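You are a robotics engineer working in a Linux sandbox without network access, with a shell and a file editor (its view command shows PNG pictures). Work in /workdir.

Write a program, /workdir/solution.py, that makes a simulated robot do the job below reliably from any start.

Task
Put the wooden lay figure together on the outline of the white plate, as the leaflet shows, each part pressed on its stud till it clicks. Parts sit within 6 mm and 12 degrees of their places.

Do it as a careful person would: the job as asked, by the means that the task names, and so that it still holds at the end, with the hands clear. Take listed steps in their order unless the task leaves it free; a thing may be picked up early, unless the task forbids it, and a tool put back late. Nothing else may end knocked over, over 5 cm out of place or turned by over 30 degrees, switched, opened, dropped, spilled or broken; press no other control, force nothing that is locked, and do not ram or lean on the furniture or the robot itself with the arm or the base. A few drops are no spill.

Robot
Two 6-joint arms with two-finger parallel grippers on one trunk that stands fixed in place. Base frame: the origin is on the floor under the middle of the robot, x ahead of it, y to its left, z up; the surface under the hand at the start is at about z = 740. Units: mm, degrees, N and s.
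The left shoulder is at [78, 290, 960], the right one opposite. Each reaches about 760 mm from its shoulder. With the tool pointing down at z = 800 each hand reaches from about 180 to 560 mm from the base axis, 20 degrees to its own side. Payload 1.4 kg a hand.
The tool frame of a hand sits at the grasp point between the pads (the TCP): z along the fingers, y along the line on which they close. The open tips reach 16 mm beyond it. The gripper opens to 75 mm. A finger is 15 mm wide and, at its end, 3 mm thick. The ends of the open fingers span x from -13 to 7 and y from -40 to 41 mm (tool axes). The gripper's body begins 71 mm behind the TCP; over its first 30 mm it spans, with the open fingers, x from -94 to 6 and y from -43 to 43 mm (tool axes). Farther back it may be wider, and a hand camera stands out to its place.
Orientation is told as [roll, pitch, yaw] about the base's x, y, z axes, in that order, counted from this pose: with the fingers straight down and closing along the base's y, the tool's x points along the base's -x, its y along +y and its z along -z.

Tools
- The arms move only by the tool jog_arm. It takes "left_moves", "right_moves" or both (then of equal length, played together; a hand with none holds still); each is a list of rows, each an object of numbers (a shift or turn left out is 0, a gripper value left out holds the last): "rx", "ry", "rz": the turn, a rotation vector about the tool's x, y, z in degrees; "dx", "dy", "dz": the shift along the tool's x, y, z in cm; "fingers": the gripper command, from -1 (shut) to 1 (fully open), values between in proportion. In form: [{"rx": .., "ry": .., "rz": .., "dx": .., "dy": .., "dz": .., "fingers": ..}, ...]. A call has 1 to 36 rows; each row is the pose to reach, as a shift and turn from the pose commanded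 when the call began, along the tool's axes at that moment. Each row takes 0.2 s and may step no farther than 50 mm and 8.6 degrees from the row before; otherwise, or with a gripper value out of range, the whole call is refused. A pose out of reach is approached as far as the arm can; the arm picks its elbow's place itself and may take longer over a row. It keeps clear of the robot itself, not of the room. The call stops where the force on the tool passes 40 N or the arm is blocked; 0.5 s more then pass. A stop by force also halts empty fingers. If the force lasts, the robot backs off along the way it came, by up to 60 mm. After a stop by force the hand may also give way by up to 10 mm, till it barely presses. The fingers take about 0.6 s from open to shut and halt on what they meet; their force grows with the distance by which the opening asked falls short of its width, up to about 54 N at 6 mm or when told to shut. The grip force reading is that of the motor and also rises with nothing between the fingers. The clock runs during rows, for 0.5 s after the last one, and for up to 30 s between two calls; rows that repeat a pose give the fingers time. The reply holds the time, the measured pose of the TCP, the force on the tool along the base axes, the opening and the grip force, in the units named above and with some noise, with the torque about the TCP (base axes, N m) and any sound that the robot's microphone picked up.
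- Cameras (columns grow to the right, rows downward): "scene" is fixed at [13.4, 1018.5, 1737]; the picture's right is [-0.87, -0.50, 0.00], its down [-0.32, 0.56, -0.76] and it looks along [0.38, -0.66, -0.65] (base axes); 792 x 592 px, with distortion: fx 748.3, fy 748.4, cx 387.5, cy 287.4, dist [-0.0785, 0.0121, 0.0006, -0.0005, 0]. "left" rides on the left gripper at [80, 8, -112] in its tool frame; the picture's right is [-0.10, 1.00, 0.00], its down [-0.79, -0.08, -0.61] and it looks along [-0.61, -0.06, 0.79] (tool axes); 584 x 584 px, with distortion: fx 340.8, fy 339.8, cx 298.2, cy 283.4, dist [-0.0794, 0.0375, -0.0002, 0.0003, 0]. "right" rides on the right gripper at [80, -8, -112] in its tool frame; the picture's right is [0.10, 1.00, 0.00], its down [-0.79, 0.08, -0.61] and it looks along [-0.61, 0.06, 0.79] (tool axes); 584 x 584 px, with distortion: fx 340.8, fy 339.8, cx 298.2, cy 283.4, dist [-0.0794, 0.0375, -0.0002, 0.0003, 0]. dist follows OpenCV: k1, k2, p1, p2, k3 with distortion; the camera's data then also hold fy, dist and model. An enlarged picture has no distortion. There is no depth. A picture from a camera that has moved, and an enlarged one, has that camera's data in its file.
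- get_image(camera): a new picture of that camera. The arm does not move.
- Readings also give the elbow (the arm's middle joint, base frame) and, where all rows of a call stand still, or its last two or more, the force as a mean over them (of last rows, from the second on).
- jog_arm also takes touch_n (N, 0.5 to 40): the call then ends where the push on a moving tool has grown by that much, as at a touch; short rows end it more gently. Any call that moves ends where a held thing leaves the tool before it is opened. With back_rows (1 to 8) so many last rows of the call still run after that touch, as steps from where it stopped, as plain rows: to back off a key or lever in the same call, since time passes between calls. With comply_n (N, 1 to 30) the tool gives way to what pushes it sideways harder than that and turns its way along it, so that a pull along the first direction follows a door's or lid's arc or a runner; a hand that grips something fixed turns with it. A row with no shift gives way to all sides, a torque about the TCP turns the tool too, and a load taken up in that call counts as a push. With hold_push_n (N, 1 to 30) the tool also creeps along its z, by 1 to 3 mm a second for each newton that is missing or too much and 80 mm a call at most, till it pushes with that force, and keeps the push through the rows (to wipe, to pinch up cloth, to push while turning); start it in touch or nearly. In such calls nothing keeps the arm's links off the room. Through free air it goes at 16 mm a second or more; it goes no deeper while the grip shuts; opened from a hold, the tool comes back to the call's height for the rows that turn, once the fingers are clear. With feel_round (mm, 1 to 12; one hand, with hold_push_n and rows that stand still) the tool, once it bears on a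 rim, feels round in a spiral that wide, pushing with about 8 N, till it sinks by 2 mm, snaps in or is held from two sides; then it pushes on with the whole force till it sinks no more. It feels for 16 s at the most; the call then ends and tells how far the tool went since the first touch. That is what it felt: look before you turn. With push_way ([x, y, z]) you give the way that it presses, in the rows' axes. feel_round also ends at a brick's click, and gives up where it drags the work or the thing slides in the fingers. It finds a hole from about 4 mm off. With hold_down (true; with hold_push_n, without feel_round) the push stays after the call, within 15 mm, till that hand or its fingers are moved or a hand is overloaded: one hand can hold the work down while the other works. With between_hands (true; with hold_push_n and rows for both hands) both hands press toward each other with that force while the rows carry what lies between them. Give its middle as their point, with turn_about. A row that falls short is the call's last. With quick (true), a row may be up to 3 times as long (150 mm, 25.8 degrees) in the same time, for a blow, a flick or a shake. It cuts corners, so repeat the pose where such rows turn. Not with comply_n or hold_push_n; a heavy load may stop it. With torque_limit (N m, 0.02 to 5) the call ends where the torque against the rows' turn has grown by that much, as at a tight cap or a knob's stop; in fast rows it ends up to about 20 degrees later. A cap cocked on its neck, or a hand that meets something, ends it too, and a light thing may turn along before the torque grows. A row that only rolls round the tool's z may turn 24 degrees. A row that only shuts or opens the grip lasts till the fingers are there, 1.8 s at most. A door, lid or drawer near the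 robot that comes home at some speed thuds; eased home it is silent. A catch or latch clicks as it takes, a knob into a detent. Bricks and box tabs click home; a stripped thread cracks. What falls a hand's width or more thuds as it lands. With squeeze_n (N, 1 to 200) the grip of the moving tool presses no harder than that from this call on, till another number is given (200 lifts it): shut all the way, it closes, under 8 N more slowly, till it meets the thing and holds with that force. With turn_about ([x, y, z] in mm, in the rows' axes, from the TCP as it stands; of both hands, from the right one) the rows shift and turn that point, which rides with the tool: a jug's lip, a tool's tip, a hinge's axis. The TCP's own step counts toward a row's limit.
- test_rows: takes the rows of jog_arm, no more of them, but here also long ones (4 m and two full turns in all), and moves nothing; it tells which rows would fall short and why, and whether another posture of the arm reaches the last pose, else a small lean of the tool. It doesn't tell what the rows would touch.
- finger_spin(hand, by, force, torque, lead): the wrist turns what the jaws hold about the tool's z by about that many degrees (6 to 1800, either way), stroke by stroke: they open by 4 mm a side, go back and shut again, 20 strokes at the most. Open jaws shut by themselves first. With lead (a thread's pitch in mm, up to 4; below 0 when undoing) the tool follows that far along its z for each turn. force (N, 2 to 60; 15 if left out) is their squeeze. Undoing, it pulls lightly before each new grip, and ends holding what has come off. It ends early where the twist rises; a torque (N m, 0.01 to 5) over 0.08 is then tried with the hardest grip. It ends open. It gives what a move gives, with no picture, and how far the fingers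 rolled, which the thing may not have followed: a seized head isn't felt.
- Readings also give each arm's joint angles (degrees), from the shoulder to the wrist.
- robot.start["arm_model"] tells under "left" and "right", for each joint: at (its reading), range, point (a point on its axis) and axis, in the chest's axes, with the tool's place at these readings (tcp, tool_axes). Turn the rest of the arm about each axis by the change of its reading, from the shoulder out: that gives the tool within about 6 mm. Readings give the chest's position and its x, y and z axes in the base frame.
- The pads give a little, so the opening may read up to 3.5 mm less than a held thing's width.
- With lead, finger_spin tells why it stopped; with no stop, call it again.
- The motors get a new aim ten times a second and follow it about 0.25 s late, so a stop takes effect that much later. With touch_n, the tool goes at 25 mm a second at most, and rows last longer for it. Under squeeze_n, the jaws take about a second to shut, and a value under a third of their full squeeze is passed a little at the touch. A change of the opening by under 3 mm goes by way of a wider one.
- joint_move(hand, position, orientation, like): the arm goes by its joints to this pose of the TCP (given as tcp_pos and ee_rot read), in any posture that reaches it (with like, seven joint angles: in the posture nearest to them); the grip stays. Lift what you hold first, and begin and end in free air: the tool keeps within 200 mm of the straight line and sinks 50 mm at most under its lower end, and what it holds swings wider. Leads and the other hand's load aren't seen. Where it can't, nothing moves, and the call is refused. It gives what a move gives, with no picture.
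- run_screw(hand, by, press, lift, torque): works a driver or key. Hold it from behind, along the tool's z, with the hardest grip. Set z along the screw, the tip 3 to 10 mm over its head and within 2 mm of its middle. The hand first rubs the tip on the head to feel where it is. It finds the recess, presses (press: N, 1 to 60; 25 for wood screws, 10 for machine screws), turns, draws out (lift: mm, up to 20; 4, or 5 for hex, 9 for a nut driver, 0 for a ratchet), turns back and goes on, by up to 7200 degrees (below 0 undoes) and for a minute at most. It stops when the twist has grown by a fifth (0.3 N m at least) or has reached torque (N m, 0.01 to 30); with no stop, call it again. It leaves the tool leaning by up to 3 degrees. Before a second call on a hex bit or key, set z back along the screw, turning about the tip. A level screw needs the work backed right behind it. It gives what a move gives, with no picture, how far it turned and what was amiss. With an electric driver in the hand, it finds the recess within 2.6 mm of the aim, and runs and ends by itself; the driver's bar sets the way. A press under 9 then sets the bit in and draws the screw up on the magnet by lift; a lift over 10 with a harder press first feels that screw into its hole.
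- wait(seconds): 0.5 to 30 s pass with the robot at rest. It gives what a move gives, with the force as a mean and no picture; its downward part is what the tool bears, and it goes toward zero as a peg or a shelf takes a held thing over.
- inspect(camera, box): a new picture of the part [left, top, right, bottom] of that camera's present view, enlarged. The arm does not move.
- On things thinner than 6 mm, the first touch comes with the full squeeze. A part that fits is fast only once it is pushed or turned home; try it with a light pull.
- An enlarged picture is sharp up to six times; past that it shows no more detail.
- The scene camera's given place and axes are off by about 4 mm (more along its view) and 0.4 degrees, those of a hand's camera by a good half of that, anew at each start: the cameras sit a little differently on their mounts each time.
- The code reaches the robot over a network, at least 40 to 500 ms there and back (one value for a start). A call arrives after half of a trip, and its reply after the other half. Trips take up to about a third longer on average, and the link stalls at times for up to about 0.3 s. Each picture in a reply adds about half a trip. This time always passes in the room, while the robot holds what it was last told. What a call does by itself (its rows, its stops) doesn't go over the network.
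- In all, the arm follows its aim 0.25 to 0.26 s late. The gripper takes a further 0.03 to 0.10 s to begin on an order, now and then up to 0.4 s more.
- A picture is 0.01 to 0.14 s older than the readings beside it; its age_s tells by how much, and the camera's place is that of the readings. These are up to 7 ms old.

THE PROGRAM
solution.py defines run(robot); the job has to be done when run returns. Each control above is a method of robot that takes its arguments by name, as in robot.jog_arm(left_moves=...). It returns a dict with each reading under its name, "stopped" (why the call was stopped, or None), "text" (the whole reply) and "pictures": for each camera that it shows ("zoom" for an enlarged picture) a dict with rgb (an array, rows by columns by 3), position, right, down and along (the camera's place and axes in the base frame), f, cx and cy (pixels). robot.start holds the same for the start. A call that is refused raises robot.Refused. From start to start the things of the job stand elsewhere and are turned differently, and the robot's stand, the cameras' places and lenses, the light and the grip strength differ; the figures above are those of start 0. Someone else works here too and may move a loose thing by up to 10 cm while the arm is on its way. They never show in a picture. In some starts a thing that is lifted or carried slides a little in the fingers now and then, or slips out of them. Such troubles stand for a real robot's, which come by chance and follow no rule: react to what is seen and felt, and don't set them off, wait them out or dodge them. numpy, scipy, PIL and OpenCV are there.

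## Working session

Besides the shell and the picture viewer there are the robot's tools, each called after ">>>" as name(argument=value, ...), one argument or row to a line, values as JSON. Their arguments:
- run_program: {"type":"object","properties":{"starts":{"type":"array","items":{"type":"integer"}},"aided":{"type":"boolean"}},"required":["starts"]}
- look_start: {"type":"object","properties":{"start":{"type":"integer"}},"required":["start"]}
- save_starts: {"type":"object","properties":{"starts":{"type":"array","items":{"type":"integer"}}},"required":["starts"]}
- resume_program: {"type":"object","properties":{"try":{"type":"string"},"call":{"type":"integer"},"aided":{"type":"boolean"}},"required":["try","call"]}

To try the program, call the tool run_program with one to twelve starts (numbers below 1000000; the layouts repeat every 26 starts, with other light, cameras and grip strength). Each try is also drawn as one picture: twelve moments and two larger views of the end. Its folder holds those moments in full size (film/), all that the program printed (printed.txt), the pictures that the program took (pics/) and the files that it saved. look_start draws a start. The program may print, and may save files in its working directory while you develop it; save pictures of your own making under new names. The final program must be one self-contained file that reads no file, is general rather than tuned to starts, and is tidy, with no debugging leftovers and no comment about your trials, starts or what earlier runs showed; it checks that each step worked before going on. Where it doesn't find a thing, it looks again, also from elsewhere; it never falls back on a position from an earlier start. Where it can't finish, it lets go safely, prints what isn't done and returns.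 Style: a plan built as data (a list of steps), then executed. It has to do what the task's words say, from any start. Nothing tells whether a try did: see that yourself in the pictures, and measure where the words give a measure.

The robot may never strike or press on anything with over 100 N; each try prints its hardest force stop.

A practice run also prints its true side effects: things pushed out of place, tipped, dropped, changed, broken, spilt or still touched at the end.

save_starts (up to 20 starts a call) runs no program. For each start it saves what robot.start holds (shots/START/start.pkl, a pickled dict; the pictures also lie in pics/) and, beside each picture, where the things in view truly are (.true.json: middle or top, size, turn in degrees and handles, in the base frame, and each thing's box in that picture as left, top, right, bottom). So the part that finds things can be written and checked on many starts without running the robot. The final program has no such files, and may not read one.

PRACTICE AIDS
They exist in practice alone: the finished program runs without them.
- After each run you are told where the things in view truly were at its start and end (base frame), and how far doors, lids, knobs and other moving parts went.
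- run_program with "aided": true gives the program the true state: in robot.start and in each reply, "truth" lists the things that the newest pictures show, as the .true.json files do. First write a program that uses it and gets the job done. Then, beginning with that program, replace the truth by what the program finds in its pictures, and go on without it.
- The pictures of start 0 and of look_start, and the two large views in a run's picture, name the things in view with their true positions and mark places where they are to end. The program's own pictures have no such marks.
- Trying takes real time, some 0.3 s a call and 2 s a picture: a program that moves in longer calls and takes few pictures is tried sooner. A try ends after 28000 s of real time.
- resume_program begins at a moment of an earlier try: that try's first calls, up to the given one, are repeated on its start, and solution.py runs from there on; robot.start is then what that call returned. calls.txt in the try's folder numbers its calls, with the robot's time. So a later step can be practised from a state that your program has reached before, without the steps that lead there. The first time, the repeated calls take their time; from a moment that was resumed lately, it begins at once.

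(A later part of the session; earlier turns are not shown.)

>>> run_program(
  starts=[26,27,29,30,31,32,33,34,36,37],
)

```text
start 26: the program ran to its end; ended at 1594 s after 893 calls; force stops 0; side effects: none; picture: runs/037_start26/film.png
truly, at the start (base frame, mm): wooden pelvis middle [662.0, -298.0, 759.0], turned -72.0 degrees; wooden waist middle [484.0, -369.0, 755.0], turned 173.0 degrees; wooden chest middle [641.0, 499.0, 760.0], turned -8.0 degrees; wooden neck middle [329.0, 247.0, 751.0], turned 127.0 degrees; wooden head middle [490.0, 382.0, 760.0], turned -28.0 degrees; pale thigh middle [402.0, 306.0, 759.0], turned -171.0 degrees; pale shin middle [402.0, 186.0, 758.0], turned -176.0 degrees; pale foot middle [660.0, 395.0, 757.0], turned 156.0 degrees; pale upper arm middle [393.0, 416.0, 758.0], turned -170.0 degrees; pale forearm middle [355.0, 122.0, 757.0], turned -26.0 degrees; pale hand middle [402.0, 245.0, 757.0], turned -180.0 degrees; dark thigh middle [604.0, -205.0, 759.0], turned 155.0 degrees; dark shin middle [512.0, -260.0, 758.0], turned -93.0 degrees; dark foot middle [410.0, 55.0, 757.0], turned 164.0 degrees; dark upper arm middle [324.0, -106.0, 749.0], turned -143.0 degrees; dark forearm middle [431.0, -295.0, 757.0], turned -39.0 degrees
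truly, at the end (base frame, mm): wooden pelvis middle [579.0, 94.0, 768.0], turned -91.0 degrees; wooden waist middle [581.0, 140.0, 768.0], turned -92.0 degrees; wooden chest middle [584.0, 190.0, 769.0], turned -91.0 degrees; wooden neck middle [584.0, 237.0, 766.0], turned -91.0 degrees; wooden head middle [582.0, 272.0, 769.0], turned -91.0 degrees; pale thigh middle [553.0, 27.0, 768.0], turned -92.0 degrees; pale shin middle [542.0, -54.0, 767.0], turned -90.0 degrees; pale foot middle [533.0, -110.0, 766.0], turned -92.0 degrees; pale upper arm middle [527.0, 180.0, 767.0], turned -91.0 degrees; pale forearm middle [510.0, 128.0, 766.0], turned -92.0 degrees; pale hand middle [510.0, 80.0, 766.0], turned -91.0 degrees; dark thigh middle [608.0, 27.0, 768.0], turned -91.0 degrees; dark shin middle [615.0, -52.0, 767.0], turned -91.0 degrees; dark foot middle [613.0, -108.0, 766.0], turned -91.0 degrees; dark upper arm middle [642.0, 179.0, 767.0], turned -91.0 degrees; dark forearm middle [652.0, 129.0, 766.0], turned -90.0 degrees
step 25 placed 18 open 0 snaps 19 pops 1 off 1.7 mm 2.6 deg calls 893 real 1788 cpu 105 mem 288

start 27: the program ran to its end; ended at 1422 s after 970 calls; force stops 0; side effects: none; picture: runs/037_start27/film.png
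truly, at the start (base frame, mm): wooden pelvis middle [456.0, -409.0, 759.0], turned -94.0 degrees; wooden waist middle [404.0, -529.0, 758.0], turned 134.0 degrees; wooden chest middle [591.0, 270.0, 760.0], turned 122.0 degrees; wooden neck middle [289.0, 281.0, 757.0], turned -6.0 degrees; wooden head middle [366.0, 279.0, 760.0], turned 175.0 degrees; pale thigh middle [468.0, 391.0, 750.0], turned -7.0 degrees; pale shin middle [258.0, -96.0, 748.0], turned -93.0 degrees; pale foot middle [276.0, 119.0, 749.0], turned -94.0 degrees; pale upper arm middle [473.0, 271.0, 758.0], turned 148.0 degrees; pale forearm middle [392.0, 185.0, 757.0], turned 23.0 degrees; pale hand middle [352.0, 45.0, 757.0], turned 180.0 degrees; dark thigh middle [352.0, -266.0, 759.0], turned 162.0 degrees; dark shin middle [564.0, -453.0, 758.0], turned 178.0 degrees; dark foot middle [360.0, -145.0, 757.0], turned 164.0 degrees; dark upper arm middle [318.0, -523.0, 758.0], turned 134.0 degrees; dark forearm middle [362.0, -418.0, 757.0], turned 122.0 degrees
truly, at the end (base frame, mm): wooden pelvis middle [527.0, -93.0, 768.0], turned -88.0 degrees; wooden waist middle [527.0, -47.0, 768.0], turned -89.0 degrees; wooden chest middle [528.0, 3.0, 769.0], turned -89.0 degrees; wooden neck middle [526.0, 50.0, 766.0], turned -90.0 degrees; wooden head middle [523.0, 84.0, 769.0], turned -89.0 degrees; pale thigh middle [505.0, -162.0, 768.0], turned -88.0 degrees; pale shin middle [499.0, -243.0, 767.0], turned -89.0 degrees; pale foot middle [492.0, -300.0, 766.0], turned -88.0 degrees; pale upper arm middle [471.0, -10.0, 767.0], turned -89.0 degrees; pale forearm middle [456.0, -62.0, 766.0], turned -88.0 degrees; pale hand middle [460.0, -110.0, 766.0], turned -88.0 degrees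; dark thigh middle [560.0, -158.0, 768.0], turned -88.0 degrees; dark shin middle [571.0, -238.0, 767.0], turned -88.0 degrees; dark foot middle [572.0, -294.0, 766.0], turned -89.0 degrees; dark upper arm middle [586.0, -6.0, 767.0], turned -88.0 degrees; dark forearm middle [598.0, -55.0, 766.0], turned -90.0 degrees
step 25 placed 18 open 0 snaps 20 pops 2 off 1.5 mm 1.4 deg calls 970 real 1742 cpu 140 mem 277 | 129 the right arm was stopped on its way | 133 the wooden pelvis slipped out of the fingers | 406 the pale thigh slipped out of the fingers | 414 the left arm was stopped on its way | 419 the pale thigh slipped out of the fingers | 496 the right arm was stopped on its way | 501 the pale shin slipped out of the fingers

start 29: the program ran to its end; ended at 1592 s after 912 calls; force stops 0; side effects: none; picture: runs/037_start29/film.png
truly, at the start (base frame, mm): wooden pelvis middle [595.0, -421.0, 757.0], turned 93.0 degrees; wooden waist middle [712.0, -248.0, 758.0], turned 138.0 degrees; wooden chest middle [766.0, 380.0, 760.0], turned -159.0 degrees; wooden neck middle [684.0, 470.0, 757.0], turned -19.0 degrees; wooden head middle [459.0, 462.0, 760.0], turned 157.0 degrees; pale thigh middle [508.0, 245.0, 759.0], turned -19.0 degrees; pale shin middle [420.0, -67.0, 749.0], turned 104.0 degrees; pale foot middle [581.0, 512.0, 748.0], turned -8.0 degrees; pale upper arm middle [518.0, 362.0, 758.0], turned 26.0 degrees; pale forearm middle [524.0, 121.0, 757.0], turned -121.0 degrees; pale hand middle [502.0, 195.0, 757.0], turned -180.0 degrees; dark thigh middle [519.0, -165.0, 759.0], turned -8.0 degrees; dark shin middle [502.0, -234.0, 758.0], turned -173.0 degrees; dark foot middle [510.0, 5.0, 757.0], turned 164.0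 degrees; dark upper arm middle [502.0, -55.0, 758.0], turned 141.0 degrees; dark forearm middle [554.0, -324.0, 757.0], turned 168.0 degrees
truly, at the end (base frame, mm): wooden pelvis middle [677.0, 46.0, 768.0], turned -91.0 degrees; wooden waist middle [679.0, 92.0, 768.0], turned -91.0 degrees; wooden chest middle [682.0, 142.0, 769.0], turned -92.0 degrees; wooden neck middle [682.0, 188.0, 766.0], turned -89.0 degrees; wooden head middle [680.0, 223.0, 769.0], turned -91.0 degrees; pale thigh middle [651.0, -21.0, 768.0], turned -91.0 degrees; pale shin middle [641.0, -103.0, 767.0], turned -91.0 degrees; pale foot middle [632.0, -159.0, 766.0], turned -90.0 degrees; pale upper arm middle [626.0, 132.0, 767.0], turned -91.0 degrees; pale forearm middle [608.0, 81.0, 766.0], turned -92.0 degrees; pale hand middle [609.0, 32.0, 766.0], turned -91.0 degrees; dark thigh middle [707.0, -21.0, 768.0], turned -91.0 degrees; dark shin middle [713.0, -101.0, 767.0], turned -91.0 degrees; dark foot middle [711.0, -157.0, 766.0], turned -92.0 degrees; dark upper arm middle [740.0, 129.0, 767.0], turned -92.0 degrees; dark forearm middle [749.0, 79.0, 766.0], turned -91.0 degrees
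step 25 placed 18 open 0 snaps 19 pops 1 off 1.3 mm 3.3 deg calls 912 real 1793 cpu 123 mem 298 | 509 the dark shin slipped out of the fingers

start 30: the program ran to its end; ended at 1333 s after 867 calls; force stops 0; side effects: none; picture: runs/037_start30/film.png
truly, at the start (base frame, mm): wooden pelvis middle [460.0, -576.0, 756.0], turned -171.0 degrees; wooden waist middle [567.0, -408.0, 758.0], turned -21.0 degrees; wooden chest middle [612.0, 210.0, 760.0], turned -179.0 degrees; wooden neck middle [407.0, 282.0, 757.0], turned 3.0 degrees; wooden head middle [657.0, 313.0, 760.0], turned 45.0 degrees; pale thigh middle [406.0, 203.0, 759.0], turned 155.0 degrees; pale shin middle [374.0, 1.0, 758.0], turned 0.0 degrees; pale foot middle [466.0, 325.0, 757.0], turned 1.0 degrees; pale upper arm middle [516.0, 250.0, 758.0], turned 81.0 degrees; pale forearm middle [423.0, -54.0, 757.0], turned -6.0 degrees; pale hand middle [402.0, 45.0, 757.0], turned -180.0 degrees; dark thigh middle [402.0, -266.0, 759.0], turned 162.0 degrees; dark shin middle [638.0, -515.0, 758.0], turned 7.0 degrees; dark foot middle [310.0, -233.0, 748.0], turned -109.0 degrees; dark upper arm middle [402.0, -205.0, 758.0], turned 141.0 degrees; dark forearm middle [348.0, -525.0, 757.0], turned -174.0 degrees
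truly, at the end (base frame, mm): wooden pelvis middle [580.0, -95.0, 768.0], turned -89.0 degrees; wooden waist middle [581.0, -50.0, 768.0], turned -89.0 degrees; wooden chest middle [581.0, 0.0, 769.0], turned -89.0 degrees; wooden neck middle [580.0, 47.0, 766.0], turned -90.0 degrees; wooden head middle [577.0, 82.0, 769.0], turned -90.0 degrees; pale thigh middle [557.0, -164.0, 768.0], turned -89.0 degrees; pale shin middle [549.0, -245.0, 767.0], turned -89.0 degrees; pale foot middle [541.0, -302.0, 766.0], turned -89.0 degrees; pale upper arm middle [525.0, -12.0, 767.0], turned -89.0 degrees; pale forearm middle [510.0, -64.0, 766.0], turned -88.0 degrees; pale hand middle [513.0, -112.0, 766.0], turned -90.0 degrees; dark thigh middle [613.0, -161.0, 768.0], turned -89.0 degrees; dark shin middle [621.0, -240.0, 767.0], turned -90.0 degrees; dark foot middle [621.0, -296.0, 766.0], turned -89.0 degrees; dark upper arm middle [639.0, -9.0, 767.0], turned -89.0 degrees; dark forearm middle [651.0, -58.0, 766.0], turned -88.0 degrees
step 25 placed 18 open 0 snaps 18 pops 0 off 1.1 mm 1.8 deg calls 867 real 1582 cpu 98 mem 279

start 31: the program ran to its end; ended at 1455 s after 930 calls; force stops 0; side effects: none; picture: runs/037_start31/film.png
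truly, at the start (base frame, mm): wooden pelvis middle [652.0, -204.0, 759.0], turned -66.0 degrees; wooden waist middle [640.0, -300.0, 758.0], turned 158.0 degrees; wooden chest middle [706.0, 485.0, 760.0], turned -157.0 degrees; wooden neck middle [364.0, 330.0, 748.0], turned 86.0 degrees; wooden head middle [544.0, 503.0, 760.0], turned 149.0 degrees; pale thigh middle [564.0, 423.0, 759.0], turned -166.0 degrees; pale shin middle [430.0, 501.0, 758.0], turned 158.0 degrees; pale foot middle [518.0, 595.0, 748.0], turned -95.0 degrees; pale upper arm middle [381.0, 177.0, 755.0], turned -17.0 degrees; pale forearm middle [492.0, 148.0, 757.0], turned 109.0 degrees; pale hand middle [452.0, 245.0, 757.0], turned -180.0 degrees; dark thigh middle [452.0, -65.0, 759.0], turned 162.0 degrees; dark shin middle [544.0, -382.0, 755.0], turned -93.0 degrees; dark foot middle [405.0, -137.0, 757.0], turned -89.0 degrees; dark upper arm middle [476.0, 37.0, 758.0], turned -136.0 degrees; dark forearm middle [551.0, -241.0, 757.0], turned -22.0 degrees
truly, at the end (base frame, mm): wooden pelvis middle [630.0, 101.0, 768.0], turned -91.0 degrees; wooden waist middle [632.0, 147.0, 768.0], turned -92.0 degrees; wooden chest middle [633.0, 197.0, 769.0], turned -89.0 degrees; wooden neck middle [633.0, 244.0, 766.0], turned -93.0 degrees; wooden head middle [631.0, 278.0, 769.0], turned -89.0 degrees; pale thigh middle [605.0, 34.0, 768.0], turned -90.0 degrees; pale shin middle [596.0, -48.0, 767.0], turned -91.0 degrees; pale foot middle [587.0, -104.0, 766.0], turned -90.0 degrees; pale upper arm middle [576.0, 185.0, 767.0], turned -91.0 degrees; pale forearm middle [560.0, 133.0, 766.0], turned -90.0 degrees; pale hand middle [562.0, 86.0, 766.0], turned -90.0 degrees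; dark thigh middle [660.0, 34.0, 768.0], turned -90.0 degrees; dark shin middle [668.0, -45.0, 767.0], turned -91.0 degrees; dark foot middle [666.0, -101.0, 766.0], turned -90.0 degrees; dark upper arm middle [691.0, 187.0, 767.0], turned -90.0 degrees; dark forearm middle [701.0, 138.0, 766.0], turned -90.0 degrees
step 25 placed 18 open 0 snaps 19 pops 1 off 1.4 mm 2.3 deg calls 930 real 1642 cpu 100 mem 299 | 121 the dark upper arm slipped out of the fingers | 309 the left arm was stopped on its way | 313 the wooden chest slipped out of the fingers

start 32: the program ran to its end; ended at 1650 s after 1032 calls; force stops 0; side effects: none; picture: runs/037_start32/film.png
truly, at the start (base frame, mm): wooden pelvis middle [674.0, -403.0, 759.0], turned 8.0 degrees; wooden waist middle [587.0, -442.0, 758.0], turned -133.0 degrees; wooden chest middle [662.0, 210.0, 760.0], turned -179.0 degrees; wooden neck middle [650.0, 324.0, 757.0], turned 20.0 degrees; wooden head middle [592.0, 432.0, 751.0], turned 125.0 degrees; pale thigh middle [464.0, 332.0, 759.0], turned 87.0 degrees; pale shin middle [466.0, -76.0, 758.0], turned 24.0 degrees; pale foot middle [362.0, 15.0, 750.0], turned -92.0 degrees; pale upper arm middle [536.0, 263.0, 758.0], turned -91.0 degrees; pale forearm middle [367.0, 143.0, 748.0], turned 80.0 degrees; pale hand middle [452.0, 45.0, 757.0], turned -180.0 degrees; dark thigh middle [452.0, -266.0, 759.0], turned 162.0 degrees; dark shin middle [461.0, -388.0, 758.0], turned -13.0 degrees; dark foot middle [460.0, -145.0, 757.0], turned 164.0 degrees; dark upper arm middle [483.0, 127.0, 758.0], turned 1.0 degrees; dark forearm middle [381.0, -463.0, 754.0], turned 37.0 degrees
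truly, at the end (base frame, mm): wooden pelvis middle [633.0, -95.0, 768.0], turned -89.0 degrees; wooden waist middle [634.0, -50.0, 768.0], turned -90.0 degrees; wooden chest middle [634.0, 0.0, 769.0], turned -89.0 degrees; wooden neck middle [633.0, 47.0, 766.0], turned -90.0 degrees; wooden head middle [630.0, 82.0, 769.0], turned -89.0 degrees; pale thigh middle [610.0, -164.0, 768.0], turned -89.0 degrees; pale shin middle [602.0, -245.0, 767.0], turned -89.0 degrees; pale foot middle [595.0, -302.0, 766.0], turned -89.0 degrees; pale upper arm middle [578.0, -12.0, 767.0], turned -89.0 degrees; pale forearm middle [563.0, -64.0, 766.0], turned -89.0 degrees; pale hand middle [566.0, -112.0, 766.0], turned -88.0 degrees; dark thigh middle [666.0, -161.0, 768.0], turned -89.0 degrees; dark shin middle [675.0, -240.0, 767.0], turned -89.0 degrees; dark foot middle [675.0, -296.0, 766.0], turned -89.0 degrees; dark upper arm middle [693.0, -8.0, 767.0], turned -89.0 degrees; dark forearm middle [704.0, -58.0, 766.0], turned -89.0 degrees
step 25 placed 18 open 0 snaps 20 pops 2 off 1.2 mm 0.9 deg calls 1032 real 1867 cpu 138 mem 288

start 33: the program ran to its end; ended at 1571 s after 850 calls; force stops 0; side effects: none; picture: runs/037_start33/film.png
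truly, at the start (base frame, mm): wooden pelvis middle [629.0, -390.0, 759.0], turned 138.0 degrees; wooden waist middle [350.0, -452.0, 758.0], turned 117.0 degrees; wooden chest middle [537.0, 495.0, 751.0], turned -126.0 degrees; wooden neck middle [416.0, 454.0, 751.0], turned 32.0 degrees; wooden head middle [651.0, 317.0, 754.0], turned 26.0 degrees; pale thigh middle [518.0, 284.0, 759.0], turned -7.0 degrees; pale shin middle [352.0, 86.0, 758.0], turned -177.0 degrees; pale foot middle [458.0, 373.0, 757.0], turned -34.0 degrees; pale upper arm middle [341.0, 421.0, 758.0], turned 80.0 degrees; pale forearm middle [258.0, 111.0, 748.0], turned 74.0 degrees; pale hand middle [352.0, 145.0, 757.0], turned -180.0 degrees; dark thigh middle [396.0, -342.0, 759.0], turned 89.0 degrees; dark shin middle [311.0, -322.0, 758.0], turned 103.0 degrees; dark foot middle [312.0, -26.0, 757.0], turned -26.0 degrees; dark upper arm middle [352.0, -105.0, 758.0], turned 141.0 degrees; dark forearm middle [519.0, -407.0, 757.0], turned 178.0 degrees
truly, at the end (base frame, mm): wooden pelvis middle [530.0, -5.0, 768.0], turned -92.0 degrees; wooden waist middle [532.0, 41.0, 768.0], turned -91.0 degrees; wooden chest middle [535.0, 91.0, 769.0], turned -92.0 degrees; wooden neck middle [536.0, 137.0, 766.0], turned -91.0 degrees; wooden head middle [534.0, 172.0, 769.0], turned -92.0 degrees; pale thigh middle [503.0, -72.0, 768.0], turned -92.0 degrees; pale shin middle [493.0, -153.0, 767.0], turned -91.0 degrees; pale foot middle [484.0, -209.0, 766.0], turned -92.0 degrees; pale upper arm middle [478.0, 81.0, 767.0], turned -92.0 degrees; pale forearm middle [461.0, 30.0, 766.0], turned -92.0 degrees; pale hand middle [461.0, -18.0, 766.0], turned -91.0 degrees;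 dark thigh middle [559.0, -72.0, 768.0], turned -91.0 degrees; dark shin middle [565.0, -152.0, 767.0], turned -91.0 degrees; dark foot middle [563.0, -208.0, 766.0], turned -92.0 degrees; dark upper arm middle [593.0, 79.0, 767.0], turned -92.0 degrees; dark forearm middle [602.0, 29.0, 766.0], turned -91.0 degrees
step 25 placed 18 open 0 snaps 20 pops 2 off 2.7 mm 2.3 deg calls 850 real 1724 cpu 117 mem 268 | 785 the right arm was stopped on its way | 789 the red bag slipped out of the fingers | 800 the red bag slipped out of the fingers

start 34: the program ran to its end; ended at 1268 s after 885 calls; force stops 0; side effects: none; picture: runs/037_start34/film.png
truly, at the start (base frame, mm): wooden pelvis middle [517.0, -426.0, 759.0], turned 16.0 degrees; wooden waist middle [433.0, -337.0, 758.0], turned -16.0 degrees; wooden chest middle [562.0, 310.0, 760.0], turned -179.0 degrees; wooden neck middle [496.0, 441.0, 757.0], turned 67.0 degrees; wooden head middle [345.0, 313.0, 760.0], turned 34.0 degrees; pale thigh middle [419.0, 421.0, 759.0], turned 141.0 degrees; pale shin middle [352.0, 86.0, 758.0], turned -177.0 degrees; pale foot middle [297.0, 398.0, 757.0], turned -169.0 degrees; pale upper arm middle [577.0, 412.0, 758.0], turned -159.0 degrees; pale forearm middle [345.0, 25.0, 757.0], turned 38.0 degrees; pale hand middle [352.0, 145.0, 757.0], turned -180.0 degrees; dark thigh middle [365.0, -220.0, 759.0], turned 74.0 degrees; dark shin middle [263.0, -341.0, 749.0], turned -87.0 degrees; dark foot middle [360.0, -45.0, 757.0], turned 164.0 degrees; dark upper arm middle [352.0, -105.0, 758.0], turned 141.0 degrees; dark forearm middle [628.0, -323.0, 757.0], turned 82.0 degrees
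truly, at the end (base frame, mm): wooden pelvis middle [530.0, 5.0, 768.0], turned -90.0 degrees; wooden waist middle [531.0, 51.0, 768.0], turned -91.0 degrees; wooden chest middle [533.0, 101.0, 769.0], turned -90.0 degrees; wooden neck middle [532.0, 148.0, 766.0], turned -88.0 degrees; wooden head middle [528.0, 182.0, 769.0], turned -89.0 degrees; pale thigh middle [506.0, -63.0, 768.0], turned -89.0 degrees; pale shin middle [498.0, -145.0, 767.0], turned -90.0 degrees; pale foot middle [490.0, -201.0, 766.0], turned -90.0 degrees; pale upper arm middle [476.0, 90.0, 767.0], turned -90.0 degrees; pale forearm middle [460.0, 38.0, 766.0], turned -90.0 degrees; pale hand middle [462.0, -10.0, 766.0], turned -89.0 degrees; dark thigh middle [561.0, -61.0, 768.0], turned -90.0 degrees; dark shin middle [570.0, -141.0, 767.0], turned -90.0 degrees; dark foot middle [570.0, -197.0, 766.0], turned -89.0 degrees; dark upper arm middle [591.0, 91.0, 767.0], turned -90.0 degrees; dark forearm middle [601.0, 41.0, 766.0], turned -90.0 degrees
step 25 placed 18 open 0 snaps 19 pops 1 off 1.4 mm 1.9 deg calls 885 real 1473 cpu 102 mem 260 | 830 the red bag slipped out of the fingers

start 36: the program ran to its end; ended at 1545 s after 823 calls; force stops 0; side effects: none; picture: runs/037_start36/film.png
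truly, at the start (base frame, mm): wooden pelvis middle [598.0, -402.0, 759.0], turned -179.0 degrees; wooden waist middle [692.0, -369.0, 754.0], turned -101.0 degrees; wooden chest middle [620.0, 253.0, 760.0], turned 8.0 degrees; wooden neck middle [600.0, 446.0, 748.0], turned 178.0 degrees; wooden head middle [540.0, 256.0, 760.0], turned -101.0 degrees; pale thigh middle [412.0, 368.0, 759.0], turned -176.0 degrees; pale shin middle [402.0, -17.0, 758.0], turned 119.0 degrees; pale foot middle [389.0, 284.0, 757.0], turned 100.0 degrees; pale upper arm middle [338.0, 161.0, 757.0], turned -109.0 degrees; pale forearm middle [327.0, -35.0, 749.0], turned 113.0 degrees; pale hand middle [402.0, 95.0, 757.0], turned 180.0 degrees; dark thigh middle [412.0, -266.0, 759.0], turned 146.0 degrees; dark shin middle [511.0, -368.0, 758.0], turned 116.0 degrees; dark foot middle [330.0, -180.0, 751.0], turned -36.0 degrees; dark upper arm middle [447.0, -492.0, 758.0], turned 158.0 degrees; dark forearm middle [319.0, -389.0, 748.0], turned 131.0 degrees
truly, at the end (base frame, mm): wooden pelvis middle [580.0, -44.0, 768.0], turned -90.0 degrees; wooden waist middle [580.0, 1.0, 768.0], turned -89.0 degrees; wooden chest middle [581.0, 52.0, 769.0], turned -90.0 degrees; wooden neck middle [580.0, 98.0, 766.0], turned -88.0 degrees; wooden head middle [576.0, 133.0, 769.0], turned -89.0 degrees; pale thigh middle [556.0, -112.0, 768.0], turned -89.0 degrees; pale shin middle [548.0, -194.0, 767.0], turned -89.0 degrees; pale foot middle [541.0, -250.0, 766.0], turned -89.0 degrees; pale upper arm middle [525.0, 40.0, 767.0], turned -89.0 degrees; pale forearm middle [510.0, -12.0, 766.0], turned -89.0 degrees; pale hand middle [512.0, -60.0, 766.0], turned -90.0 degrees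; dark thigh middle [611.0, -110.0, 768.0], turned -89.0 degrees; dark shin middle [621.0, -190.0, 767.0], turned -89.0 degrees; dark foot middle [621.0, -246.0, 766.0], turned -90.0 degrees; dark upper arm middle [639.0, 42.0, 767.0], turned -89.0 degrees; dark forearm middle [651.0, -8.0, 766.0], turned -88.0 degrees
step 25 placed 18 open 0 snaps 20 pops 2 off 1.2 mm 1.5 deg calls 823 real 1657 cpu 111 mem 269

start 37: the program ran to its end; ended at 1625 s after 838 calls; force stops 0; side effects: none; picture: runs/037_start37/film.png
truly, at the start (base frame, mm): wooden pelvis middle [532.0, -395.0, 759.0], turned -107.0 degrees; wooden waist middle [525.0, -292.0, 758.0], turned -25.0 degrees; wooden chest middle [657.0, 375.0, 760.0], turned 85.0 degrees; wooden neck middle [494.0, 262.0, 757.0], turned -79.0 degrees; wooden head middle [406.0, 426.0, 760.0], turned -83.0 degrees; pale thigh middle [366.0, 298.0, 759.0], turned -35.0 degrees; pale shin middle [406.0, 201.0, 758.0], turned 28.0 degrees; pale foot middle [540.0, 285.0, 757.0], turned -98.0 degrees; pale upper arm middle [568.0, 526.0, 749.0], turned -12.0 degrees; pale forearm middle [362.0, 24.0, 757.0], turned 140.0 degrees; pale hand middle [402.0, 145.0, 757.0], turned -180.0 degrees; dark thigh middle [402.0, -166.0, 759.0], turned 162.0 degrees; dark shin middle [441.0, -450.0, 758.0], turned 79.0 degrees; dark foot middle [410.0, -45.0, 757.0], turned 164.0 degrees; dark upper arm middle [402.0, -105.0, 758.0], turned 141.0 degrees; dark forearm middle [358.0, -309.0, 757.0], turned -175.0 degrees
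truly, at the end (base frame, mm): wooden pelvis middle [576.0, 4.0, 768.0], turned -90.0 degrees; wooden waist middle [577.0, 50.0, 768.0], turned -89.0 degrees; wooden chest middle [578.0, 100.0, 769.0], turned -90.0 degrees; wooden neck middle [577.0, 147.0, 766.0], turned -88.0 degrees; wooden head middle [573.0, 182.0, 769.0], turned -89.0 degrees; pale thigh middle [552.0, -64.0, 768.0], turned -90.0 degrees; pale shin middle [544.0, -145.0, 767.0], turned -89.0 degrees; pale foot middle [537.0, -201.0, 766.0], turned -90.0 degrees; pale upper arm middle [522.0, 89.0, 767.0], turned -90.0 degrees; pale forearm middle [506.0, 37.0, 766.0], turned -90.0 degrees; pale hand middle [508.0, -11.0, 766.0], turned -89.0 degrees; dark thigh middle [608.0, -62.0, 768.0], turned -89.0 degrees; dark shin middle [616.0, -141.0, 767.0], turned -90.0 degrees; dark foot middle [616.0, -197.0, 766.0], turned -89.0 degrees; dark upper arm middle [636.0, 90.0, 767.0], turned -90.0 degrees; dark forearm middle [647.0, 40.0, 766.0], turned -89.0 degrees
step 25 placed 18 open 0 snaps 19 pops 1 off 1.4 mm 2.2 deg calls 838 real 1669 cpu 88 mem 275
```

```bash
cd /workdir; cat src/a_geometry.py src/b_kit.py | cut -c1-170
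```

```text
"""Puts the wooden lay figure together on its plate.

Every part is found by fitting its solid model to the pictures.  The hand camera then tells where the held
part's eye lies against the stud, and the arm is corrected till the two agree before it presses.
Lengths are in mm and angles in degrees; poses are 4 x 4 matrices in the base frame unless said otherwise.
"""
import re
from contextlib import suppress
from dataclasses import dataclass, replace
from functools import cached_property, lru_cache
from itertools import product

import cv2
import numpy as np
from numpy.linalg import inv, norm
from scipy.optimize import linear_sum_assignment
from scipy.spatial import ConvexHull
from scipy.spatial.transform import Rotation

cv2.setNumThreads(1)

# ------------------------------------------------------------------------------------------------ geometry

X, Y, Z = np.eye(3)
HERE = np.eye(4)


def unit(v):
    v = np.asarray(v, float)
    return v / np.maximum(norm(v, axis=-1, keepdims=True), 1e-12)


def turn(vector):
    """Rotation matrix of a rotation vector."""
    return Rotation.from_rotvec(vector, degrees=True).as_matrix()


def turn_of(R):
    return Rotation.from_matrix(R).as_rotvec(degrees=True)


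def turn_between(a, b):
    axis = np.cross(a, b)
    return turn(unit(axis) * np.degrees(np.arctan2(norm(axis), np.dot(a, b))))


def pose(R=None, p=(0, 0, 0)):
    R, p = np.eye(3) if R is None else np.asarray(R), np.asarray(p, float)
    T = np.zeros(np.broadcast_shapes(R.shape[:-2], p.shape[:-1]) + (4, 4))
    T[..., :3, :3], T[..., :3, 3], T[..., 3, 3] = R, p, 1
    return T


def apply(T, points):
    points = np.asarray(points, float)
    if points.ndim == 1:
        return T[..., :3, :3] @ points + T[..., :3, 3]
    return points @ np.swapaxes(T[..., :3, :3], -1, -2) + T[..., None, :3, 3]


def shifted(T, by):
    return pose(p=by) @ T


def turned_about(point, R):
    return pose(R, point - R @ point)


def heading(T):
    return np.degrees(np.arctan2(T[..., 1, 0], T[..., 0, 0]))


def tilt(T):
    return np.degrees(np.arccos(np.clip(T[..., 2, 2], -1, 1)))


def wrapped(angle):
    return (angle + 180) % 360 - 180


def blend(A, B, t):
    return pose(turn(t * turn_of(B[:3, :3] @ A[:3, :3].T)) @ A[:3, :3], A[:3, 3] + t * (B[:3, 3] - A[:3, 3]))


def gap(A, B):
    """Distance and angle between two poses."""
    return norm(A[:3, 3] - B[:3, 3]), norm(turn_of(A[:3, :3].T @ B[:3, :3]))


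# ------------------------------------------------------------------------------------------------- the kit

LUG_RADIUS, LUG_TOP, EYE_BOTTOM, EYE_TOP, HOLE_RADIUS = 8.0, 7.5, 7.7, 15.5, 3.25
STUD_RADIUS, STUD_TOP, PLATE_STUD_TOP, BODY_START = 2.95, 15.0, 17.0, 9.5
PLATE_CORNERS = np.array([[-226, -95.6], [243.8, -95.6], [243.8, 99], [-226, 99]])
PELVIS_PLAN = np.array([[-20, 17], [-20, -17], [6, -27], [15, -24], [15, 24], [6, 27]])

# Bodies: half widths at nine even stations; height at the start, the highest point and the end; the share of
# the height up to which the sides stand upright.
BODIES = {
    "waist": ([11, 12, 12.7, 13, 13, 13, 12.7, 12, 11], (17.6, 19, 17.6), .48),
    "chest": ([14, 17.1, 20, 22.8, 25, 26.3, 26.9, 26.7, 26], (18, 22, 20), .5),
    "neck": ([7.4, 7.2, 7.05, 7, 7, 7, 7.05, 7.2, 7.4], (17, 17, 17), .47),
    "head": ([7, 10.5, 12.9, 14.3, 14.9, 14.7, 13.9, 11.4, 7.2], (18, 22, 18), .44),
    "thigh": ([9.5, 11.1, 11.9, 11.8, 11.5, 10.8, 10, 9.1, 8], (18, 20, 16.8), .51),
    "shin": ([8.1, 9.4, 10, 9.8, 9.5, 8.8, 8, 7.2, 6.45], (16.7, 18, 15.6), .52),
    "foot": ([7, 7.85, 8.45, 8.8, 8.95, 8.7, 7.9, 6.4, 4.1], (15.2, 16, 14), .58),
    "upper arm": ([8, 8.8, 9.3, 9.45, 9.35, 9.1, 8.75, 8.15, 7.5], (16.7, 18, 16.2), .52),
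    "forearm": ([7.05, 7.85, 8.35, 8.45, 8.15, 7.65, 7.2, 6.6, 6], (15.8, 17, 14.9), .59),
    "hand": ([6, 7, 7.75, 8, 8, 8, 7.75, 7, 6], (14, 16, 14), .59),
    "bag": ([12, 12.95, 13.9, 14.75, 15.6, 16.3, 16.9, 17.5, 18], (14.8, 16, 16), .65),
}

# The leaflet, step by step: the part, what it is pressed onto, where its eye and its far end lie on the outline
# (origin at the plate's stud, x towards the feet), and where its own studs stand.
LEAFLET = [
    ("wooden pelvis", None, (0, 0), (25, 0), [(-30, 0), (25, -18), (25, 18)]),
    ("wooden waist", "wooden pelvis", (-30, 0), (-66, 2), [(-66, 2)]),
    ("wooden chest", "wooden waist", (-66, 2), (-130, 3), [(-130, 3), (-112, -36), (-112, 41)]),
    ("wooden neck", "wooden chest", (-130, 3), (-160, 1), [(-160, 1)]),
    ("wooden head", "wooden neck", (-160, 1), (-207, -2), []),
    ("dark thigh", "wooden pelvis", (25, 18), (103, 44), [(103, 44)]),
    ("pale thigh", "wooden pelvis", (25, -18), (106, -31), [(106, -31)]),
    ("dark shin", "dark thigh", (103, 44), (184, 34), [(184, 34)]),
    ("pale shin", "pale thigh", (106, -31), (188, -36), [(188, -36)]),
    ("dark foot", "dark shin", (184, 34), (222, 45), []),
    ("pale foot", "pale shin", (188, -36), (225, -50), []),
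    ("dark upper arm", "wooden chest", (-112, 41), (-64, 80), [(-64, 80)]),
    ("pale upper arm", "wooden chest", (-112, -36), (-62, -72), [(-62, -72)]),
    ("dark forearm", "dark upper arm", (-64, 80), (-13, 62), [(-13, 62)]),
    ("pale forearm", "pale upper arm", (-62, -72), (-8, -68), [(-8, -68)]),
    ("dark hand", "dark forearm", (-13, 62), (23, 72), []),
    ("pale hand", "pale forearm", (-8, -68), (34, -68), [(34, -68)]),
    ("red bag", "pale hand", (34, -68), (73, -68), []),
]

RIM, CREASE, LINE, BORDER = range(4)  # kinds of contour: against the background, within a part, printed, the plate's edge


def ring(centre, radius, z, n=28):
    a = np.arange(n) * 2 * np.pi / n
    return np.c_[centre[0] + radius * np.cos(a), centre[1] + radius * np.sin(a), np.full(n, z)]


def prism(plan, z0, z1):
    return np.array([[*p[:2], z] for p in plan for z in (z0, z1)], float)


def bar(a, b, z0, z1):
    side = 5 * np.cross(Z, unit([*(b - a)[:2], 0]))[:2]
    return prism([a[:2] + side, a[:2] - side, b[:2] + side, b[:2] - side], z0, z1)


def stud(at, bottom, top):
    return np.vstack([ring(at, STUD_RADIUS, bottom, 12), ring(at, STUD_RADIUS, top - 2.5, 12), ring(at, 1.45, top, 12)])


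def along(polygon, step):
    """Evenly spaced points and tangents round a closed polygon."""
    points, tangents = [], []
    for a, b in zip(polygon, np.roll(polygon, -1, 0)):
        n = max(1, round(norm(b - a) / step))
        points.append(a + np.outer((np.arange(n) + .5) / n, b - a))
        tangents.append(np.tile(unit(b - a), (n, 1)))
    return np.vstack(points), np.vstack(tangents)


class Solid:
    """A convex piece."""

    def __init__(self, points):
        self.hull = ConvexHull(points)
        self.points = self.hull.points[self.hull.vertices]
        self.planes = np.unique(self.hull.equations.round(3), axis=0)
        self.centre = (self.points.min(0) + self.points.max(0)) / 2
        self.radius = norm(self.points - self.centre, axis=1).max()

    def depth(self, points):
        """How far outside the points lie (below 0: inside)."""
        return (points @ self.planes[:, :3].T + self.planes[:, 3]).max(-1)

    def crossed(self, points, eye, grow):
        """Which lines of sight meet the piece: in front of their point, and anywhere."""
        front, anywhere = np.zeros((2, len(points)), bool)
        rays = eye - points
        off = norm(np.cross(self.centre - points, rays), axis=1) / norm(rays, axis=1)
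        k = np.flatnonzero(off < self.radius + grow + .1)
        if len(k):
            start = points[k] @ self.planes[:, :3].T + self.planes[:, 3]
            rate = rays[k] @ self.planes[:, :3].T + 1e-9
            t = (grow - start) / rate
            enter, leave = np.where(rate < 0, t, -9).max(1), np.where(rate > 0, t, 9).min(1)
            anywhere[k] = enter < leave
            front[k] = anywhere[k] & (leave > 0) & (enter < 1) | (start.max(1) < .1)
        return front, anywhere

    def skin(self, density=3):
        """Points strewn over the surface, so many to the square mm."""
        a, b, c = np.moveaxis(self.hull.points[self.hull.simplices], 1, 0)
        k = np.repeat(np.arange(len(a)), np.ceil(density * norm(np.cross(b - a, c - a), axis=1) / 2).astype(int))
        weights = np.random.default_rng(0).dirichlet([1, 1, 1], len(k)).T[..., None]
        return np.vstack([self.points, weights[0] * a[k] + weights[1] * b[k] + weights[2] * c[k]])

    def edges(self, step):
        """Rows of point, tangent, the normals of the two faces and length along the piece's edges."""
        hull, rows = self.hull, []
        normals = hull.equations[:, :3]
        for face, (corners, neighbours) in enumerate(zip(hull.simplices, hull.neighbors)):
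            for k, other in enumerate(neighbours):
                if other > face and normals[face] @ normals[other] < .99999:
                    a, b = hull.points[corners[k - 1]], hull.points[corners[k - 2]]
                    length = norm(b - a)
                    n = max(1, round(length / step))
                    rest = [*((b - a) / length), *normals[face], *normals[other], length / n]
                    rows += [[*(a + (i + .5) / n * (b - a)), *rest] for i in range(n)]
        return np.array(rows)


@dataclass
class Contour:
    points: np.ndarray
    normals: np.ndarray  # across both the edge and the line of sight, outwards
    kinds: np.ndarray
    lengths: np.ndarray

    def __getitem__(self, k):
        return Contour(self.points[k], self.normals[k], self.kinds[k], self.lengths[k])

    def moved(self, T):
        return Contour(apply(T, self.points), self.normals @ T[:3, :3].T, self.kinds, self.lengths)

    @staticmethod
    def of(points, tangents, outwards, kinds, lengths, eye):
        normals = unit(np.cross(tangents, eye - points))
        normals *= np.where((normals * outwards).sum(1) < 0, -1, 1)[:, None]
        return Contour(points, normals, kinds, lengths)

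    @staticmethod
    def joined(contours):
        return Contour(*(np.concatenate(field) for field in zip(*(vars(c).values() for c in contours))))


class Shape:
    """Convex pieces, with the rims of a hole through them at the given heights."""

    def __init__(self, pieces, hole=()):
        self.solids = [Solid(p) for p in pieces]
        self.corners = np.vstack([s.points for s in self.solids])
        self.middle = (self.corners.min(0) + self.corners.max(0)) / 2
        self.radius = norm(self.corners - self.middle, axis=1).max()
        edges = [s.edges(1.0) for s in self.solids]
        owners = [np.full(len(e), i) for i, e in enumerate(edges)]
        for z, up in zip(hole, (-Z, Z)):
            points, tangents = along(ring((0, 0), HOLE_RADIUS, z, 20), 9)
            edges.append(np.c_[points, tangents, np.tile([*up, *up, 1.5], (len(points), 1))])
            owners.append(np.full(len(points), -1))
        self.edge, self.owner = np.vstack(edges), np.concatenate(owners)
        self.sharp = ((self.edge[:, 6:9] * self.edge[:, 9:12]).sum(1) < .6) | (self.owner < 0)

    @cached_property
    def skin(self):
        return np.vstack([s.skin() for s in self.solids])

    def pieces(self, T, grow=0.):
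        return [apply(T, s.points + grow * unit(s.points - s.centre) if grow else s.points) for s in self.solids]

    def hides(self, points, eye, grow):
        hidden = np.zeros(len(points), bool)
        rays = eye - points
        k = np.flatnonzero(norm(np.cross(self.middle - points, rays), axis=1) < (self.radius + grow) * norm(rays, axis=1))
        if len(k):
            for solid in self.solids:
                hidden[k] |= solid.crossed(points[k], eye, grow)[0]
        return hidden

    def contour(self, eye):
        rays = eye - self.edge[:, :3]
        first, second = (self.edge[:, 6:9] * rays).sum(1) > 0, (self.edge[:, 9:12] * rays).sum(1) > 0
        k = np.flatnonzero((first != second) | (self.sharp & first & second))
        edge, owner, rim = self.edge[k], self.owner[k], (first != second)[k]
        seen = np.ones(len(k), bool)
        for i, solid in enumerate(self.solids):
            others = np.flatnonzero((owner != i) & seen)
            lifted = edge[others, :3] + .2 * edge[others, 6:9] * (owner[others, None] < 0)
            front, anywhere = solid.crossed(lifted, eye, -.05)
            seen[others[front]] = False
            rim[others[anywhere]] = False
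        edge = edge[seen]
        return Contour.of(edge[:, :3], edge[:, 3:6], edge[:, 6:9] + edge[:, 9:12], np.where(rim[seen], RIM, CREASE),
                          edge[:, 12], eye)


class Part(Shape):
    """A part in its own frame: the origin under its eye, x along it, z up."""

    def __init__(self, name, parent, eye, end, studs):
        self.name, self.parent = name, parent
        shade, self.kind = name.split(" ", 1)
        self.colour = "pale" if shade == "wooden" else shade
        way = np.subtract(end, eye)
        self.length = norm(way)
        self.seat = pose(turn(Z * np.degrees(np.arctan2(way[1], way[0]))), [*eye, 0])
        self.studs = [apply(inv(self.seat), [*s, 0]) for s in studs]
        if self.kind == "pelvis":
            self.plan, hole = PELVIS_PLAN, (0, 20)
            top = self.plan.mean(0) + .8 * (self.plan - self.plan.mean(0))
            pieces = [np.vstack([prism(self.plan, 0, 15.2), prism(top, 20, 20)])]
        else:
            widths, heights, upright = BODIES[self.kind]
            xs = np.linspace(BODY_START, self.length - (BODY_START if studs else 0), 9)
            self.plan = np.vstack([np.c_[xs, np.negative(widths)], np.c_[xs, widths][::-1]])
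            hole = EYE_BOTTOM, EYE_TOP
            pieces = [self.body(xs, np.array(widths), heights, upright),
                      prism(ring((0, 0), LUG_RADIUS, 0), EYE_BOTTOM, EYE_TOP), bar(4 * X, 11.5 * X, EYE_BOTTOM, EYE_TOP)]
        for at in self.studs:
            inwards = -np.sign(at[1]) * Y if abs(at[1]) > 30 else -np.sign(at[0]) * X
            pieces += [prism(ring(at, LUG_RADIUS, 0), 0, LUG_TOP), stud(at, LUG_TOP, STUD_TOP),
                       bar(at, at + 16 * inwards, 0, LUG_TOP)]
        super().__init__(pieces, hole)

    @staticmethod
    def body(xs, widths, heights, upright):
        peak = widths.argmax()
        ends = np.where(np.arange(9) < peak, 0, -1)
        swell = (widths - widths[ends]) / np.maximum(widths[peak] - widths[ends], 1e-6)
        low = np.array(heights)[ends]
        arc, sections = np.linspace(0, np.pi, 11), []
        for x, w, h in zip(xs, widths, low + swell.clip(0, 1) * (heights[1] - low)):
            dome = h * (upright + (1 - upright) * np.sin(arc))
            sections += [np.c_[np.full(11, x), w * np.cos(arc), dome], [[x, w, 0], [x, -w, 0]]]
        return np.vstack(sections)


class Plate(Shape):
    """The white plate: its printed outline, its edges and its stud."""

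    def __init__(self, parts):
        super().__init__([stud((0, 0), 0, PLATE_STUD_TOP)])
        self.figures = [apply(p.seat, np.c_[p.plan, np.zeros(len(p.plan))]) for p in parts]
        self.figures += [ring(p.seat[:2, 3], 7.92, 0, 36) for p in parts]
        lines = [along(f, 1.5) for f in self.figures]
        border = along(np.c_[PLATE_CORNERS, np.zeros(4)], 3)
        self.points, self.tangents = (np.vstack(x) for x in zip(*lines, border))
        self.kinds = np.where(np.arange(len(self.points)) < len(self.points) - len(border[0]), LINE, BORDER)

    def contour(self, eye):
        return Contour.of(self.points, self.tangents, np.cross(self.tangents, Z), self.kinds,
                          np.full(len(self.points), 1.5), eye)


PARTS = {row[0]: Part(*row) for row in LEAFLET}
PLATE = Plate(PARTS.values())
```

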